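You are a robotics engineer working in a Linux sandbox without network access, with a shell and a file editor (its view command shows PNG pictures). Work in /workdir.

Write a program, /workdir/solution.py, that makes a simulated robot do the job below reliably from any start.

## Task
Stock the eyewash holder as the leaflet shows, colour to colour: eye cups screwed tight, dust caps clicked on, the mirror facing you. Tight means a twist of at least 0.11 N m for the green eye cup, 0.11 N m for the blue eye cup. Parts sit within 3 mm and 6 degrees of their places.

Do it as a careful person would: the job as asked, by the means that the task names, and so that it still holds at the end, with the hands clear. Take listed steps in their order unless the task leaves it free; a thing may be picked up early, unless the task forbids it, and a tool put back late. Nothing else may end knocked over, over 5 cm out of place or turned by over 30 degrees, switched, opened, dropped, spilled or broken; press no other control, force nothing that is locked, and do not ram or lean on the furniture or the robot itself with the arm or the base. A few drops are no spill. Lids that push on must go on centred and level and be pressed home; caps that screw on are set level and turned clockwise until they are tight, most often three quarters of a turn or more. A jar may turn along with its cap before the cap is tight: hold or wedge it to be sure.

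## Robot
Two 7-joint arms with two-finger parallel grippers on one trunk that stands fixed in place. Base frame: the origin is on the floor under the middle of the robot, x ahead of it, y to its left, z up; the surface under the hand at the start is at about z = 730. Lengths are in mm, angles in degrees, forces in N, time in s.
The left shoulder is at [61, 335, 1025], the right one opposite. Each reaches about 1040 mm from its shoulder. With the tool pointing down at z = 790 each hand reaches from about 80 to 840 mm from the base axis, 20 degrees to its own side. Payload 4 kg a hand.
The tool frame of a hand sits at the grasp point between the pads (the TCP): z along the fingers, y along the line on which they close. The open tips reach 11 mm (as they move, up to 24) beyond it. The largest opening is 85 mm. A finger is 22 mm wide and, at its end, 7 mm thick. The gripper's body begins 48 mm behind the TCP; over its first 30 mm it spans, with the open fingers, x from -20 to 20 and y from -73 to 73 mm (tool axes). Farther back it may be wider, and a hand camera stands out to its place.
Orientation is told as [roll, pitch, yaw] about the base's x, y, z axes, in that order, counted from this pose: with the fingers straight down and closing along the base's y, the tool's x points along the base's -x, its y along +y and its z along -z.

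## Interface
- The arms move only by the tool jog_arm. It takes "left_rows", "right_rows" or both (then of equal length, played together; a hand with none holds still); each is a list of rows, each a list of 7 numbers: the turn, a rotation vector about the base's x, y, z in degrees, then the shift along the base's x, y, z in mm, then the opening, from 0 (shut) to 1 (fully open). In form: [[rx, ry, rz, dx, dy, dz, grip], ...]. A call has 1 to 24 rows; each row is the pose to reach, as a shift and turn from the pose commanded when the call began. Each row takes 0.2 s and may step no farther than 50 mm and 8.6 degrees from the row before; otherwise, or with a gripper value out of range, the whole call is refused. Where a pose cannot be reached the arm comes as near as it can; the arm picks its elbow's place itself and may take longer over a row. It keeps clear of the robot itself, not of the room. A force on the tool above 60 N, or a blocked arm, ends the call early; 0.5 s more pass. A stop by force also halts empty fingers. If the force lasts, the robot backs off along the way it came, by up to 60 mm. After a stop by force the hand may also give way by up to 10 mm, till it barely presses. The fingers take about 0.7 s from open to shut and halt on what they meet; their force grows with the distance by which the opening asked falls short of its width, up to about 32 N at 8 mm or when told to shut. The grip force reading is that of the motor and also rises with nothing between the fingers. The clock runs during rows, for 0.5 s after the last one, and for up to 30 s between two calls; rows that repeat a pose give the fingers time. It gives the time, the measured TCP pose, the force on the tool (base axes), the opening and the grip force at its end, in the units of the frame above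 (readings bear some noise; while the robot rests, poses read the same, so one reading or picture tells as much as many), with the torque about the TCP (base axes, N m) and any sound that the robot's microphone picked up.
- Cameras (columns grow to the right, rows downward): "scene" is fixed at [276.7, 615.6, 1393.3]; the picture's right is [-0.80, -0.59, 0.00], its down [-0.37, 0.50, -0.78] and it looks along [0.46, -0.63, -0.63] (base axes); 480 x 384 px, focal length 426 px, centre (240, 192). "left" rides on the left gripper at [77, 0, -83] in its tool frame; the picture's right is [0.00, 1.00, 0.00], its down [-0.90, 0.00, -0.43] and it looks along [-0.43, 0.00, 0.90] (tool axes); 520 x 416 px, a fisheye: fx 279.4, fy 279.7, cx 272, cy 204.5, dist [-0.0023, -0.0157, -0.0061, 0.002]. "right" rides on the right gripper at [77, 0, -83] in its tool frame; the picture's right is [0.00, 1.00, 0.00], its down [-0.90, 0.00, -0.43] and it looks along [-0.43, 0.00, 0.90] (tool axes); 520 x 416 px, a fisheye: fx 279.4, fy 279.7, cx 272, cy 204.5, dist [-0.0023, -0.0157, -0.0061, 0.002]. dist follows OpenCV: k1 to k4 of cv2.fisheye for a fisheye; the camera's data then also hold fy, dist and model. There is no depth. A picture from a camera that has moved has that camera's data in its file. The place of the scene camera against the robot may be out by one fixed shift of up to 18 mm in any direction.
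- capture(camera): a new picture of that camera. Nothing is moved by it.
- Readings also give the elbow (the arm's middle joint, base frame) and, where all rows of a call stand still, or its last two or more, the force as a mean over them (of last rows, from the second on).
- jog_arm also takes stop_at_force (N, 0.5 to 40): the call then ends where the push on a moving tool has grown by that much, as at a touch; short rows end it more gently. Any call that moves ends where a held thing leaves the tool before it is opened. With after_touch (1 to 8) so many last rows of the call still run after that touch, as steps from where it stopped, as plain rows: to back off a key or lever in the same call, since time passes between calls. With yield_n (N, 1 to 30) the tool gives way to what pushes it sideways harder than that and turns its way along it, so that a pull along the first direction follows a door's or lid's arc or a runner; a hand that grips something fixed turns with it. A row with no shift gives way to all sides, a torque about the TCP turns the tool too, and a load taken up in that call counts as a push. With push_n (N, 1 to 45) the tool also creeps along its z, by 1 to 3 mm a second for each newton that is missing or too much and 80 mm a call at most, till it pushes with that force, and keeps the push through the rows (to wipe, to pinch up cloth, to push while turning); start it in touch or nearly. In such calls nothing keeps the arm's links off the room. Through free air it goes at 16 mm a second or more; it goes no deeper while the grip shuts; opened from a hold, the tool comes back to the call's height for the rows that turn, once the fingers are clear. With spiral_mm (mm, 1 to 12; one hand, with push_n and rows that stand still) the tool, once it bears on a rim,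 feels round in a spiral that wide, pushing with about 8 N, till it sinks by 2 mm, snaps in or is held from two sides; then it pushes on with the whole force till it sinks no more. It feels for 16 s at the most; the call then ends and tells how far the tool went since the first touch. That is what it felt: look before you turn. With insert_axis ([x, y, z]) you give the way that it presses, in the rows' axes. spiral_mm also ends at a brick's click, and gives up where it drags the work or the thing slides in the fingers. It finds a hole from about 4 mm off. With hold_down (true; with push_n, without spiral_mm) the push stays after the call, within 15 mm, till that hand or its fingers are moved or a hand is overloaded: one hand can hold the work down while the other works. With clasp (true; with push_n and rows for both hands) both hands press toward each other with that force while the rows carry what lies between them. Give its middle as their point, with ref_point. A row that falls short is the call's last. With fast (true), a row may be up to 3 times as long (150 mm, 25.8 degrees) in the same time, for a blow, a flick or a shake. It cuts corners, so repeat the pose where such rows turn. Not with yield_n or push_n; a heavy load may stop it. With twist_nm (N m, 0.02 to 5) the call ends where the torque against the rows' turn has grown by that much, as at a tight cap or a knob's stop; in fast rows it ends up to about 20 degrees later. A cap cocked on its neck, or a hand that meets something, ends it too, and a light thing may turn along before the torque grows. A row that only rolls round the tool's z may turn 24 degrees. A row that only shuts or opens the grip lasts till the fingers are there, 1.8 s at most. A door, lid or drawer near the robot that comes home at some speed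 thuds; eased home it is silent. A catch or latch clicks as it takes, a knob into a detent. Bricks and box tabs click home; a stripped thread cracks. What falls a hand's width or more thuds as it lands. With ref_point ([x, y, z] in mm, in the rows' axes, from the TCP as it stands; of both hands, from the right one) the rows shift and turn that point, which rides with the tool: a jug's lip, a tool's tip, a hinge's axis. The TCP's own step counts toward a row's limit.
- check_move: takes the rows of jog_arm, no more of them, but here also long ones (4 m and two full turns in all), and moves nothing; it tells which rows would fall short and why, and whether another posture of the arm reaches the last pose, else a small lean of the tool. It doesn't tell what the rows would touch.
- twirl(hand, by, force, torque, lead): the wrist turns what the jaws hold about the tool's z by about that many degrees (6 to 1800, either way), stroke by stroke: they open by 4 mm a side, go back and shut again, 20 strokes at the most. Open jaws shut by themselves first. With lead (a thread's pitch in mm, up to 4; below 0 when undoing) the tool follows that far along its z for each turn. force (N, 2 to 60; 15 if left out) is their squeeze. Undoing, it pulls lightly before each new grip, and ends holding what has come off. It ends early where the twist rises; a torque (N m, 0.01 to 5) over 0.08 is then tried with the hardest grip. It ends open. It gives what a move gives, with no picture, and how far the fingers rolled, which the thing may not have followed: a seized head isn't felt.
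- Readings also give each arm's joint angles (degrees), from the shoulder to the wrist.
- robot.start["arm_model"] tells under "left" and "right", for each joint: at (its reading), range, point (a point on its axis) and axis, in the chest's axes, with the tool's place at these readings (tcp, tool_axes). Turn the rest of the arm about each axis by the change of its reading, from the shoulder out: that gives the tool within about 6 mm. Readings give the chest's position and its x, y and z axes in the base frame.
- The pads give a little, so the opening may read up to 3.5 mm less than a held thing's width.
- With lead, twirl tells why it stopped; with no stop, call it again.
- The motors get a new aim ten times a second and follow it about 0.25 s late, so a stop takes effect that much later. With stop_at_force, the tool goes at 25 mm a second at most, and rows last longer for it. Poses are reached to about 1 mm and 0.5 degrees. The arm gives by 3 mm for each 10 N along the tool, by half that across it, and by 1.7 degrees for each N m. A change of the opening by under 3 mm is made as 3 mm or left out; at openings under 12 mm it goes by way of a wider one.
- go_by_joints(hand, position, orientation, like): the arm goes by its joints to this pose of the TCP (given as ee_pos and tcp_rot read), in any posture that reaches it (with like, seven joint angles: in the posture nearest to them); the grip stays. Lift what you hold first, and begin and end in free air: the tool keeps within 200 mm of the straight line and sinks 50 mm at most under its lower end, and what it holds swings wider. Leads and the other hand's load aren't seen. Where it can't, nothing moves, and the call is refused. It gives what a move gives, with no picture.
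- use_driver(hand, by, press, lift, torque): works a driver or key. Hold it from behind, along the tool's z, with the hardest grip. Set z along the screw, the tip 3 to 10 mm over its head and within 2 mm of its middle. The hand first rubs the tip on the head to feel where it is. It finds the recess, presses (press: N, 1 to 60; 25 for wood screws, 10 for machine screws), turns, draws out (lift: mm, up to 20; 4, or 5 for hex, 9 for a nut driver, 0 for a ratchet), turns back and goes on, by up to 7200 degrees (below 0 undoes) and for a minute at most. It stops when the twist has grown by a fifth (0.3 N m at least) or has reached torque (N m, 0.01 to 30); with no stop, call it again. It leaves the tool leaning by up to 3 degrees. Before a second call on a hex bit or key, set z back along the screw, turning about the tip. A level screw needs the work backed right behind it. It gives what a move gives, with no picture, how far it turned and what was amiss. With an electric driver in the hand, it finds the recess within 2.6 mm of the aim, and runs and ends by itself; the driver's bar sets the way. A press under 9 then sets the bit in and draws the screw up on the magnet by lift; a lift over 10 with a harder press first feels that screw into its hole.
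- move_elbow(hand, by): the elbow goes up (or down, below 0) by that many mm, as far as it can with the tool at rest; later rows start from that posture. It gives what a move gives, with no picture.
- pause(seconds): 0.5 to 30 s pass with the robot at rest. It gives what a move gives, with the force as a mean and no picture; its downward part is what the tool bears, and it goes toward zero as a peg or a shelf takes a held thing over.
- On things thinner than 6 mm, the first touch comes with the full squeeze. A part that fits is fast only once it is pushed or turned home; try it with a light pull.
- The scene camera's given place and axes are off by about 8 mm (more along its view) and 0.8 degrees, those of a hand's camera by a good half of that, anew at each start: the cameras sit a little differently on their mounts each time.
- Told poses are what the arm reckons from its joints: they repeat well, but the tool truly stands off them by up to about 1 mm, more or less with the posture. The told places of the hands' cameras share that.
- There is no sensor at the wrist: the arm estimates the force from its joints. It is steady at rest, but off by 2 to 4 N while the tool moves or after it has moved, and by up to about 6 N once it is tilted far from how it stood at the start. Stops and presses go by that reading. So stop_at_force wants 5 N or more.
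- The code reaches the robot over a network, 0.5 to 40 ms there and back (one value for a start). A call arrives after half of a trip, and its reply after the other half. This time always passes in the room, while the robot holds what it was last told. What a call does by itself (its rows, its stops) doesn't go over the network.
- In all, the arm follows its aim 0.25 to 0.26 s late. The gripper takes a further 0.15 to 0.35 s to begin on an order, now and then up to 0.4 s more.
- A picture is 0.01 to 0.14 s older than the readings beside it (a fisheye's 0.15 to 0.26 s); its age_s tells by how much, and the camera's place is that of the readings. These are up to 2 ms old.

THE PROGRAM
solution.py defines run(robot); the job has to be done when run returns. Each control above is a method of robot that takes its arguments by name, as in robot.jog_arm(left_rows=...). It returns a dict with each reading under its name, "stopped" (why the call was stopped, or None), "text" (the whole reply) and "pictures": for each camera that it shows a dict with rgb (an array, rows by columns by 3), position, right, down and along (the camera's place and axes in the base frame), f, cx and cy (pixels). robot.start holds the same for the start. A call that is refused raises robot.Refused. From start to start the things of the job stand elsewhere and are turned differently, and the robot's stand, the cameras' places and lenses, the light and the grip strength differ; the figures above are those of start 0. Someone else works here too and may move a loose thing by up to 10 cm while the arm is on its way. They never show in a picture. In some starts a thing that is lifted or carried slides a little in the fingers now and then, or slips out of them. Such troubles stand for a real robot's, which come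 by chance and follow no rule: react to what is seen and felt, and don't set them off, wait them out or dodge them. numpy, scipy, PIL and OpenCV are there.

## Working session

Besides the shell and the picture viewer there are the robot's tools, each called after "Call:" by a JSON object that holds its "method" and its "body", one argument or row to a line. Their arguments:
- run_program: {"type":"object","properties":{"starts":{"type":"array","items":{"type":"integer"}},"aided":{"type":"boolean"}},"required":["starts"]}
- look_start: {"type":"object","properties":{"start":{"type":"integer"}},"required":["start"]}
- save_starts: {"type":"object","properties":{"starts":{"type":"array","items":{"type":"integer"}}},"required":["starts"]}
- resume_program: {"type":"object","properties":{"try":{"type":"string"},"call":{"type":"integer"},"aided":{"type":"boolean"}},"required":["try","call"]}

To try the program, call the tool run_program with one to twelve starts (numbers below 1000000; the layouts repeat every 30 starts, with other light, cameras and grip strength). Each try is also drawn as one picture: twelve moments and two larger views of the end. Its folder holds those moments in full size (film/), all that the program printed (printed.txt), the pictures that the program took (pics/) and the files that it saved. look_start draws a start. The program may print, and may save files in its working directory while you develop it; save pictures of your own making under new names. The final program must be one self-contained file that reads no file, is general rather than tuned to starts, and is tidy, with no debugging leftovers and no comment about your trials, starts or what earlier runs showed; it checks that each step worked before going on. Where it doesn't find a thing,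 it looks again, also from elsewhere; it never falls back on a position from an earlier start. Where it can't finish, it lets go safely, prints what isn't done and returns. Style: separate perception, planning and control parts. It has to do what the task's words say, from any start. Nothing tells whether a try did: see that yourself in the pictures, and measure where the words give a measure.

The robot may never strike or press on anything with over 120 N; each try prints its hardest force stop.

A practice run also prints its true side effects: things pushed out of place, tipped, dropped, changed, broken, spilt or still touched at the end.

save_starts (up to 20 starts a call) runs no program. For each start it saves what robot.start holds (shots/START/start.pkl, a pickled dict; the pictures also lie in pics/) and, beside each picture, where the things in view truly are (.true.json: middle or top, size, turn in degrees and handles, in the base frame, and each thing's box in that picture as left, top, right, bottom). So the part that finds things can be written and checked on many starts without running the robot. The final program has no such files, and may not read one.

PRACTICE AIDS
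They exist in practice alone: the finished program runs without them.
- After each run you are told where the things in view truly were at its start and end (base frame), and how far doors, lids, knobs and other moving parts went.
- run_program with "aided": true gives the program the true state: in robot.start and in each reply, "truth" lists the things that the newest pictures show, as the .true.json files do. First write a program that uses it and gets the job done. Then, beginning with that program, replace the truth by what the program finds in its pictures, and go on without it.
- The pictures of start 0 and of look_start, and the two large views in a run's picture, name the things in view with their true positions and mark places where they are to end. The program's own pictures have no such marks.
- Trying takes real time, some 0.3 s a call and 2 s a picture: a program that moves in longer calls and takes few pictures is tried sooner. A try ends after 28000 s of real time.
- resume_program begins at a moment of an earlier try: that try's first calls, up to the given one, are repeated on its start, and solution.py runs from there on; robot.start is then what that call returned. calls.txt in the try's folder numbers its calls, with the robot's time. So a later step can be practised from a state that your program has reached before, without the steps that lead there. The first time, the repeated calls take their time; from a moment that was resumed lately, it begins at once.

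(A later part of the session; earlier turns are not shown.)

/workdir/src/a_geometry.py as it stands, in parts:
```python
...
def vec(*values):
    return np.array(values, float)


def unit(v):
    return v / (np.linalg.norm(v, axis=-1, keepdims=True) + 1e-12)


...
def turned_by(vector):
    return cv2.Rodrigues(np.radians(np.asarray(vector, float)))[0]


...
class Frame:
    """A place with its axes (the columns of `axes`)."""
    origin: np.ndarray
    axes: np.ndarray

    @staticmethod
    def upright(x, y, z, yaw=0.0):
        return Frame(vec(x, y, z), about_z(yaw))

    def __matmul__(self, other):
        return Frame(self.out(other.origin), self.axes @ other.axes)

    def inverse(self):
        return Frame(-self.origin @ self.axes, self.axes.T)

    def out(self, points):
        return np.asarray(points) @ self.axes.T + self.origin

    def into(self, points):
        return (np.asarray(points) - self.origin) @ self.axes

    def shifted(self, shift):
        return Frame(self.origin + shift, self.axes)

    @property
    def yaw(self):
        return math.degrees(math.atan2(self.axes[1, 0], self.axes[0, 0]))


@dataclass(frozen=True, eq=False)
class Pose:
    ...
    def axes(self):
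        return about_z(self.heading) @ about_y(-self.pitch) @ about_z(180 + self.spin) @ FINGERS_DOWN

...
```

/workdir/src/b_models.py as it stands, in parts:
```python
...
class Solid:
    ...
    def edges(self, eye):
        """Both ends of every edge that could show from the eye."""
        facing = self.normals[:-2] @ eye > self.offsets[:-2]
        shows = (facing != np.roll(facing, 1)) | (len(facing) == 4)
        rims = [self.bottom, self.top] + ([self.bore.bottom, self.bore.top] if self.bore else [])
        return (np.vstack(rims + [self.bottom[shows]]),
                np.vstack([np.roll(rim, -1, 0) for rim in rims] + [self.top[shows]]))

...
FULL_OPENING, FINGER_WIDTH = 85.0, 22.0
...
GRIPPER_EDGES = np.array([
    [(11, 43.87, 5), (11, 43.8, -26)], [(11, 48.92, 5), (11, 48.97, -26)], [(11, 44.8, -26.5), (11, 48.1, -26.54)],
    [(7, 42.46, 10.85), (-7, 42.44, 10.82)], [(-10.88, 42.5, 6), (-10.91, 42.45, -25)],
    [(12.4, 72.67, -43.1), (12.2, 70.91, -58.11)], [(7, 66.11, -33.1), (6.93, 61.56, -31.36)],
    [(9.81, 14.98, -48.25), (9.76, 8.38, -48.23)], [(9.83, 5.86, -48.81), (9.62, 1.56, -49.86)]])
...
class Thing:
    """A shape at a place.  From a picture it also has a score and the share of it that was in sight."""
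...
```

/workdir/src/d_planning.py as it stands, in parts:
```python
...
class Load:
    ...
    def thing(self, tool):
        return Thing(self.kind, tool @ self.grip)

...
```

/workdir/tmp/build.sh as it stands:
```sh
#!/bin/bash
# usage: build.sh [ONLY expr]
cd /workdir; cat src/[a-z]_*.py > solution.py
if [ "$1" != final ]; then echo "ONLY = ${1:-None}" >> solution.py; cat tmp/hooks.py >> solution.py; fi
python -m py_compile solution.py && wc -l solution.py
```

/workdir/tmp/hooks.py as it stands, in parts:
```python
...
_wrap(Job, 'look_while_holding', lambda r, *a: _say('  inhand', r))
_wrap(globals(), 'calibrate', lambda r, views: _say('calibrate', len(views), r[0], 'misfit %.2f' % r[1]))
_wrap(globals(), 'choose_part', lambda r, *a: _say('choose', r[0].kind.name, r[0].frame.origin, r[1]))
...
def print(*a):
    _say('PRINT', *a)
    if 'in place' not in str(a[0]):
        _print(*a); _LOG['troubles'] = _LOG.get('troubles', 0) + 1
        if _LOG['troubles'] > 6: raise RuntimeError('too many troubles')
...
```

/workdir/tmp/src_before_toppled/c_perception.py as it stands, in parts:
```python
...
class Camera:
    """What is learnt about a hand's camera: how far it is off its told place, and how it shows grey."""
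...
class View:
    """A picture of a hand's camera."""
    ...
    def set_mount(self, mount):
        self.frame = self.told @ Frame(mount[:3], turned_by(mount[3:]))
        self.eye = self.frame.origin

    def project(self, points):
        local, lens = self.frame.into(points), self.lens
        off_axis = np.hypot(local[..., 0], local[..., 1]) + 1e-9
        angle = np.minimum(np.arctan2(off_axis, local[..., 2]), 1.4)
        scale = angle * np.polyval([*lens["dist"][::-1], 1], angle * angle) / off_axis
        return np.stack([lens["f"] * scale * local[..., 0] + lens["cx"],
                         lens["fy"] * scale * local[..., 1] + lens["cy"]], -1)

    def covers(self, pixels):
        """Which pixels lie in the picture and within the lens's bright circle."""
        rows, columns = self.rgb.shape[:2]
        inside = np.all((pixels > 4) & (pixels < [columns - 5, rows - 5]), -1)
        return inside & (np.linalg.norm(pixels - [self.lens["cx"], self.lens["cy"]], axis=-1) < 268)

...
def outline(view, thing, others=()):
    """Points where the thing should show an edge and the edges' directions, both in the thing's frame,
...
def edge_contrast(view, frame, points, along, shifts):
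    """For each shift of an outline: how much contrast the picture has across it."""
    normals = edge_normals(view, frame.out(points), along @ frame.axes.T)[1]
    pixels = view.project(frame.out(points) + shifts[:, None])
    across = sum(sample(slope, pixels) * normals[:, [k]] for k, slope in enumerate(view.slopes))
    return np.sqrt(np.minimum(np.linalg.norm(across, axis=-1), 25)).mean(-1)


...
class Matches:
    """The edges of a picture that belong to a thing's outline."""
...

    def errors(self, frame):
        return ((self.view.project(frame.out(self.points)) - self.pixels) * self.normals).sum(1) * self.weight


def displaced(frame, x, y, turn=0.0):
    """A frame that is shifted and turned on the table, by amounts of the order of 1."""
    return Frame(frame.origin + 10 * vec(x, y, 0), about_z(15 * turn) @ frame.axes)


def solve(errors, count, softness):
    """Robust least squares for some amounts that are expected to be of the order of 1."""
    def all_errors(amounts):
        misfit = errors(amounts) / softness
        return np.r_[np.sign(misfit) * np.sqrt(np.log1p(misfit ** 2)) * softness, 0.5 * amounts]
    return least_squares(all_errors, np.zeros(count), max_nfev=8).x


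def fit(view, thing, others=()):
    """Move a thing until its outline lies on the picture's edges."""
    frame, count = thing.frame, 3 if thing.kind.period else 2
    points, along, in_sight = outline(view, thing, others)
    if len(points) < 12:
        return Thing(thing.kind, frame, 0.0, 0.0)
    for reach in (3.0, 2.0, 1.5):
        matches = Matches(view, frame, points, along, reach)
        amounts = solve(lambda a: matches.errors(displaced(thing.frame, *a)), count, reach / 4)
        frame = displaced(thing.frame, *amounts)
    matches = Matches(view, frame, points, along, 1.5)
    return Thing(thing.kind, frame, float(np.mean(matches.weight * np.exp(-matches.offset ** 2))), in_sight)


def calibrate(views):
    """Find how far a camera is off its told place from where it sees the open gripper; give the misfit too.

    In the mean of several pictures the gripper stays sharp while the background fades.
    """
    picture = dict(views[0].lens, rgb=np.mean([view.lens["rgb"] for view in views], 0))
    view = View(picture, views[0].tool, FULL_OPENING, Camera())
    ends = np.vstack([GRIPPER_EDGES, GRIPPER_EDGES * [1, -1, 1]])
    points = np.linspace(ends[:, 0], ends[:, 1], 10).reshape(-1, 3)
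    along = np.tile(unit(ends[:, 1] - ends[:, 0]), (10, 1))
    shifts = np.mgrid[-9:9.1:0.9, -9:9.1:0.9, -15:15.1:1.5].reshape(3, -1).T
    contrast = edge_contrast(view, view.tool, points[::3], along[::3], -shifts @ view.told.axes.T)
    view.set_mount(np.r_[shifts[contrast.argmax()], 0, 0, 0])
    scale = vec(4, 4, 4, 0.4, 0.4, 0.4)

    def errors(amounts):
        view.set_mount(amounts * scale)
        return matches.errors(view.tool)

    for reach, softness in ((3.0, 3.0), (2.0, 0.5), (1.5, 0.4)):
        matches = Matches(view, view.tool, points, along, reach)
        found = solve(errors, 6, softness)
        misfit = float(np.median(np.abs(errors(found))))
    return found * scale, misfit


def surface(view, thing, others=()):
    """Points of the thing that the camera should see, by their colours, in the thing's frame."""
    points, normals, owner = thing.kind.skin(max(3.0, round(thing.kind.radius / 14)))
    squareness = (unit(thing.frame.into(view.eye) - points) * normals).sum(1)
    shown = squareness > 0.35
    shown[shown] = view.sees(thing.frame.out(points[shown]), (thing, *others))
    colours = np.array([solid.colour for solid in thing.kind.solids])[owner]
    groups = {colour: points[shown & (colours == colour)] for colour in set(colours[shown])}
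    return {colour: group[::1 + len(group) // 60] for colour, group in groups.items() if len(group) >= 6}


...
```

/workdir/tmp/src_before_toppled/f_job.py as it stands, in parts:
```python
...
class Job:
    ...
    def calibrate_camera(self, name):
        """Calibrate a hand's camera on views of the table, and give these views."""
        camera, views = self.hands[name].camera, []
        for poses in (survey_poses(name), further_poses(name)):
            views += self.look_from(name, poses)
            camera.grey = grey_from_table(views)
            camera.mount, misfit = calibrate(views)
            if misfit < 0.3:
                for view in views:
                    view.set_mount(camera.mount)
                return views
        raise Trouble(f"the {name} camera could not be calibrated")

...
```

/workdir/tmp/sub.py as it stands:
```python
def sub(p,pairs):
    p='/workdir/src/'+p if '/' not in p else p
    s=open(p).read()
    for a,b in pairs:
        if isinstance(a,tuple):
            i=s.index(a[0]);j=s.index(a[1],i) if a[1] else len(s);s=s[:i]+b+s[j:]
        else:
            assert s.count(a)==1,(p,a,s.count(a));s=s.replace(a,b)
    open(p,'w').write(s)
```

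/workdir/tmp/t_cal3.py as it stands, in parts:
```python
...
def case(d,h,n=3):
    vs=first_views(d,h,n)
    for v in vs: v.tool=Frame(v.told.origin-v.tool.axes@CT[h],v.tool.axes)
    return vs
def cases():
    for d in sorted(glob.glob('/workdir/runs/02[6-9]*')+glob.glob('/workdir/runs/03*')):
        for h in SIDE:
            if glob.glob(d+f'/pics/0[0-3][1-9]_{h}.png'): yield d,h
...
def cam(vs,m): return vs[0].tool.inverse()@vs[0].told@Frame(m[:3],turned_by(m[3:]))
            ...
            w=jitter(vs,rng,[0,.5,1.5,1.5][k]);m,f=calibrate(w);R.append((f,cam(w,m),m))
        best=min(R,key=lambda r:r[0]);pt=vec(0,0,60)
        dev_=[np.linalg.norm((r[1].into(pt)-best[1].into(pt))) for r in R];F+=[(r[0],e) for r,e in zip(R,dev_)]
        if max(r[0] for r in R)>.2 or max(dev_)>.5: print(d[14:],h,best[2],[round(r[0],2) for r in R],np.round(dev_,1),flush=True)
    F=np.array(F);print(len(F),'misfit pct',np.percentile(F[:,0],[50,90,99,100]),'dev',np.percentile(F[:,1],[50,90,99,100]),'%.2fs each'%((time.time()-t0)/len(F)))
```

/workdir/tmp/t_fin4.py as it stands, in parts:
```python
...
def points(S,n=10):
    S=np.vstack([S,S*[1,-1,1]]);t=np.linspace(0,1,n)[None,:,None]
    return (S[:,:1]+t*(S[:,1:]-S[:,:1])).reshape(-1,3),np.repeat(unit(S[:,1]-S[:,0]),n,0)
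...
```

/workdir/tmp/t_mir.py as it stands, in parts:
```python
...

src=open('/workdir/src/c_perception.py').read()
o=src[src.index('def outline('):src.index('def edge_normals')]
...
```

```bash
cd /workdir/tmp && cp -r ../src src_v1 && python - <<'E'
from sub import sub
sub('c_perception.py',[
('''def solve(errors, count, softness):
    """Robust least squares for some amounts that are expected to be of the order of 1."""''',
'''def solve(errors, start, softness):
    """Robust least squares for some amounts that are expected to be of the order of 1."""'''),
('least_squares(all_errors, np.zeros(count), max_nfev=8).x','least_squares(all_errors, start, max_nfev=8).x'),
('''lambda a: matches.errors(displaced(thing.frame, *a)), count, reach / 4)''','''lambda a: matches.errors(displaced(thing.frame, *a)), np.zeros(count), reach / 4)'''),
(('''    shifts = np.mgrid[-9:9.1''','''def surface('''),'''    shifts = np.mgrid[-12:12.1:0.8, -12:12.1:0.8, -21:21.1:1.5].reshape(3, -1).T
    contrast = edge_contrast(view, view.tool, points[::3], along[::3], -shifts @ view.told.axes.T)
    scale = vec(4, 4, 4, 0.4, 0.4, 0.4)

    def refined(amounts):
        def errors(trial):
            view.set_mount(trial * scale)
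            return matches.errors(view.tool)

        for reach, softness in ((3.0, 3.0), (3.0, 1.0), (2.0, 0.5), (1.5, 0.4), (1.5, 0.4)):
            view.set_mount(amounts * scale)
            matches = Matches(view, view.tool, points, along, reach)
            amounts = solve(errors, amounts, softness)
        errors(amounts)
        matches = Matches(view, view.tool, points, along, 1.5)
        return amounts * scale, float(np.mean(matches.weight * np.exp(-matches.offset ** 2)))

    return max((refined(np.r_[shift, 0, 0, 0] / scale) for shift in shifts[np.argsort(-contrast)[:4]]),
               key=lambda result: result[1])


''')])
E
sed -i 's/best=min(R,key=lambda r:r\[0\])/best=max(R,key=lambda r:r[0])/; s/max(r\[0\] for r in R)>.2 or max(dev_)>.5/min(r[0] for r in R)<.75 or max(dev_)>.15/; s/np.percentile(F\[:,0\],\[50,90,99,100\])/np.percentile(F[:,0],[0,1,10,50,100])/' t_cal3.py; export OMP_NUM_THREADS=1; (python t_cal3.py 0 > c0.txt 2>&1 & python t_cal3.py 1 > c1.txt 2>&1; wait); cat c0.txt c1.txt
```

```text
032_start614 right [-0.03 -2.08 11.72 -0.04 -0.18 -0.12] [0.72, 0.72, 0.73, 0.72] [0. 0. 0. 0.]
220 misfit pct [0.72 0.73 0.86 0.91 0.98] dev [0.01 0.02 0.03 0.04] 0.26s each
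026_start8 right [ 4.73  0.3  13.86 -0.04 -0.03  0.27] [0.73, 0.73, 0.73, 0.73] [0. 0. 0. 0.]
027_start24 right [-2.75 -1.59 13.42  0.18  0.17 -0.09] [0.68, 0.68, 0.68, 0.68] [0.  0.  0.1 0. ]
028_start24 right [-1.13 -3.42 10.77  0.2  -0.02 -0.06] [0.69, 0.69, 0.69, 0.69] [0. 0. 0. 0.]
032_start602 right [ 1.86 -3.41 12.09  0.07 -0.07  0.29] [0.73, 0.73, 0.73, 0.73] [0. 0. 0. 0.]
216 misfit pct [0.68 0.68 0.82 0.9  0.98] dev [0.01 0.02 0.03 0.08] 0.26s each
```

```bash
cd /workdir/tmp && python - <<'E'
from sub import sub
sub('c_perception.py',[
(('def calibrate(views):','def surface('),'''def calibrate(views):
    """Find how far a camera is off its told place from where it sees the open gripper, and score the fit.

    In the mean of several pictures the gripper stays sharp while the background fades.
    """
    picture = dict(views[0].lens, rgb=np.mean([view.lens["rgb"] for view in views], 0))
    view = View(picture, views[0].tool, FULL_OPENING, Camera())
    ends = np.vstack([GRIPPER_EDGES, GRIPPER_EDGES * [1, -1, 1]])
    points = np.linspace(ends[:, 0], ends[:, 1], 10).reshape(-1, 3)
    along = np.tile(unit(ends[:, 1] - ends[:, 0]), (10, 1))
    shifts = np.mgrid[-13:13.1:0.8, -13:13.1:0.8, -24:24.1:1.5].reshape(3, -1).T
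    contrast = edge_contrast(view, view.tool, points[::3], along[::3], -shifts @ view.told.axes.T)
    guesses = np.pad(shifts[np.argsort(-contrast)[:4]], ((0, 0), (0, 3)))
    return max((fit_mount(view, guess, points, along) for guess in guesses), key=lambda result: result[1])


def fit_mount(view, mount, points, along):
    """Move the camera on its mount until points of the gripper lie on the picture's edges."""
    scale = vec(4, 4, 4, 0.4, 0.4, 0.4)

    def matches_within(reach):
        view.set_mount(mount)
        shown = view.covers(view.project(view.tool.out(points)))
        return Matches(view, view.tool, points[shown], along[shown], reach)

    def errors(amounts):
        view.set_mount(amounts * scale)
        return matches.errors(view.tool)

    for reach, softness in ((3.0, 3.0), (3.0, 1.0), (2.0, 0.5), (1.5, 0.4), (1.5, 0.4)):
        matches = matches_within(reach)
        mount = solve(errors, mount / scale, softness) * scale
    return mount, matches_within(1.5).score


'''),
('''    def errors(self, frame):
        return ((self''','''    @property
    def score(self):
        return float(np.mean(self.weight * np.exp(-self.offset ** 2)))

    def errors(self, frame):
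        return ((self'''),
(('''    frame, count = thing.frame, 3 if''','def calibrate('),'''    frame, amounts = thing.frame, np.zeros(3 if thing.kind.period else 2)
    points, along, in_sight = outline(view, thing, others)
    if len(points) < 12:
        return Thing(thing.kind, frame, 0.0, 0.0)
    for reach in (3.0, 2.0, 1.5):
        matches = Matches(view, frame, points, along, reach)
        amounts = solve(lambda trial: matches.errors(displaced(thing.frame, *trial)), amounts, reach / 4)
        frame = displaced(thing.frame, *amounts)
    return Thing(thing.kind, frame, Matches(view, frame, points, along, 1.5).score, in_sight)


''')])
sub('f_job.py',[('''            camera.mount, misfit = calibrate(views)
            if misfit < 0.3:''','''            camera.mount, score = calibrate(views)
            if score > 0.55:''')])
E
cat > t_cal4.py <<'E'
from t_cal3 import *
C=list(cases());rng=np.random.default_rng(1);F=[]
for d,h in C[int(sys.argv[1])::2]:
    vs=case(d,h);m0,f0=calibrate(vs);c0=cam(vs,m0);pt=vec(0,0,60);F.append((f0,0))
    for k in range(3):
        # told place such that the true offset is drawn anew, from a wide spread
        off=np.r_[rng.normal(0,1,3)*[6,6,11],rng.normal(0,.5,3)]
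        t=[v.told@Frame(m0[:3],turned_by(m0[3:]))@Frame(off[:3],turned_by(off[3:])).inverse() for v in vs]
        w=[View(dict(v.lens,position=a.origin,right=a.axes[:,0],down=a.axes[:,1],along=a.axes[:,2]),v.tool,85,Camera()) for v,a in zip(vs,t)]
        m,f=calibrate(w);e=np.linalg.norm(cam(w,m).into(pt)-c0.into(pt));F.append((f,e))
        if e>.3 or f<.75: print(d[14:],h,off,'score %.2f (%.2f) dev %.2f'%(f,f0,e),flush=True)
F=np.array(F);print(len(F),np.percentile(F[::4,0],[0,1,10,50]),np.percentile(F[:,1],[50,90,99]))
E
export OMP_NUM_THREADS=1; (python t_cal4.py 0 > c0.txt 2>&1 & python t_cal4.py 1 > c1.txt 2>&1; wait); cat c0.txt c1.txt
```

```text
026_start14 left [-16.27 -11.33  -1.92  -0.21   0.11   0.11] score 0.36 (0.90) dev 4.15
027_start22 left [  5.77 -16.27   0.46  -0.81   0.55   0.08] score 0.34 (0.89) dev 3.19
028_start22 left [ -3.76   2.   -27.03   1.55  -0.35  -0.36] score 0.89 (0.89) dev 0.33
029_start132 left [ -6.36   0.56 -33.88  -0.18  -0.17  -0.71] score 0.26 (0.94) dev 10.72
030_start319 left [-21.29 -11.99  -5.86   0.14  -0.29  -0.44] score 0.15 (0.90) dev 21.94
032_start602 left [ 9.33 -2.35 41.27 -0.02 -0.2   0.28] score 0.23 (0.94) dev 62.48
032_start614 right [ 3.99  4.66  0.3   0.93 -0.5   0.46] score 0.96 (0.97) dev 0.36
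220 [0.78 0.8  0.87 0.91] [0.05 0.15 9.47]
026_start14 right [-16.27 -11.33  -1.92  -0.21   0.11   0.11] score 0.39 (0.89) dev 4.62
026_start8 right [  9.14  -9.15 -27.13   0.31   1.27  -0.5 ] score 0.45 (0.97) dev 6.11
027_start22 right [  5.77 -16.27   0.46  -0.81   0.55   0.08] score 0.39 (0.87) dev 4.18
028_start22 right [ -3.76   2.   -27.03   1.55  -0.35  -0.36] score 0.88 (0.89) dev 0.37
029_start132 right [ 5.74 -1.68 -7.75  0.43 -0.46 -1.36] score 0.53 (0.87) dev 1.77
029_start132 right [ -6.36   0.56 -33.88  -0.18  -0.17  -0.71] score 0.30 (0.87) dev 12.39
030_start304 right [-5.07  2.86 -3.56  1.36  0.92 -0.11] score 0.80 (0.81) dev 0.32
030_start319 right [-21.29 -11.99  -5.86   0.14  -0.29  -0.44] score 0.28 (0.89) dev 21.11
030_start319 right [-13.85  12.13 -12.11   0.84   0.78   0.14] score 0.88 (0.89) dev 0.32
032_start602 right [ 6.91 -9.08  0.05 -1.09 -0.24  0.34] score 0.97 (0.98) dev 0.31
032_start602 right [ 9.33 -2.35 41.27 -0.02 -0.2   0.28] score 0.32 (0.98) dev 20.02
032_start609 left [12.64  1.15  0.54 -1.08  0.36 -0.54] score 0.47 (0.96) dev 2.79
216 [0.8  0.81 0.87 0.91] [ 0.06  0.17 11.45]
```

```bash
cd /workdir/tmp && sed -i 's/if score > 0.55:/if score > 0.65:/' ../src/f_job.py && sed -i "s/'misfit %.2f'/'score %.2f'/" hooks.py && cat > t_cal5.py <<'E'
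from t_cal3 import *
seen={};
for d,h in cases(): seen[(d.split('start')[-1],h)]=d
M=np.array([calibrate(case(d,h))[0] for (s,h),d in seen.items()]);print(len(M),'mean',M.mean(0),'sd',M.std(0),'max',np.abs(M).max(0));print(np.sort(np.abs(M[:,2]))[-10:],np.sort(np.abs(M[:,:2]).ravel())[-10:])
E
export OMP_NUM_THREADS=1; python t_cal5.py; cat t_sur2.py
```

```text
93 mean [-0.9   0.12  0.28 -0.    0.04  0.07] sd [2.96 2.95 5.56 0.27 0.25 0.26] max [ 7.59  5.94 13.86  0.74  0.73  0.79]
[ 8.42 10.   10.41 10.49 10.79 11.11 11.46 11.54 13.23 13.86] [5.74 5.84 5.86 5.94 5.94 6.08 6.27 6.55 6.6  7.59]
from dev import *
import os
def survey_views(run):
    V=run_views(run);k={h:[v for v in V[6:] if v['hand']==h][0] for h in SIDE}
    return [load_view(dict(v,mount=k[v['hand']]['mount'],grey=k[v['hand']]['grey']))[0] for v in V[:6]],V
if __name__=='__main__':
  for d in sorted(glob.glob('/workdir/runs/02[89]*'))[int(sys.argv[1])::2]:
    vs,V=survey_views(os.path.basename(d));T=[t for v in V[:6] for t in true_things(v['truth'])]
    S=Scene();ok=[S.find_holder(vs),S.find_trays(vs),S.find_parts(vs,Counter(s.kind for s in leaflet()))]
    E=[(r,min([r.apart(t) for t in T if t.kind is r.kind],default=0)) for r in S.things()]
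    print(d[-12:],ok,'min %.2f'%min(r.score for r,e in E),[(r.kind.name,round(r.score,2),round(e)) for r,e in E if e>5 or r.score<.3],[(round(t.frame.yaw),round(t.score,2)) for t in S.trays],len(S.loose))
```

```bash
cd /workdir/tmp && export OMP_NUM_THREADS=1; (python t_sur2.py 0 > c0.txt 2>&1 & python t_sur2.py 1 > c1.txt 2>&1; wait); cat c0.txt c1.txt | cut -c1-170; cd .. && tmp/build.sh
```

```text
/028_start13 [True, True, True] min 0.41 [] [(-76, 0.64), (-95, 0.55)] 17
/028_start23 [True, True, True] min 0.39 [] [(-88, 0.66), (-93, 0.58)] 17
/028_start26 [True, True, True] min 0.39 [] [(-97, 0.65), (-92, 0.55)] 17
/028_start29 [True, True, True] min 0.30 [('yellow pod', 0.3, 0)] [(-97, 0.58), (-90, 0.57)] 17
029_start121 [True, True, True] min 0.39 [] [(-100, 0.66), (-88, 0.54)] 17
029_start123 [True, True, True] min 0.42 [] [(-91, 0.58), (-89, 0.49)] 17
029_start125 [True, True, True] min 0.42 [] [(-90, 0.67), (-90, 0.58)] 17
029_start127 [True, True, True] min 0.43 [] [(-95, 0.63), (-99, 0.56)] 17
029_start130 [True, True, True] min 0.38 [] [(-111, 0.57), (-84, 0.57)] 17
029_start132 [True, True, True] min 0.42 [] [(-97, 0.62), (-99, 0.55)] 17
/028_start22 [True, True, True] min 0.41 [] [(-91, 0.62), (-92, 0.56)] 17
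/028_start24 [True, True, True] min 0.35 [] [(-73, 0.66), (-92, 0.58)] 17
/028_start27 [True, True, True] min 0.39 [] [(-83, 0.63), (-83, 0.62)] 17
029_start120 [True, True, True] min 0.44 [] [(-103, 0.68), (-89, 0.58)] 17
029_start122 [True, True, True] min 0.35 [] [(-95, 0.65), (-92, 0.6)] 17
029_start124 [True, True, True] min 0.43 [] [(-98, 0.63), (-82, 0.62)] 17
029_start126 [True, True, True] min 0.40 [] [(-93, 0.63), (-101, 0.62)] 17
029_start128 [True, True, True] min 0.44 [] [(-80, 0.64), (-92, 0.61)] 17
029_start131 [True, True, True] min 0.44 [] [(-95, 0.57), (-81, 0.49)] 17
2003 solution.py
```

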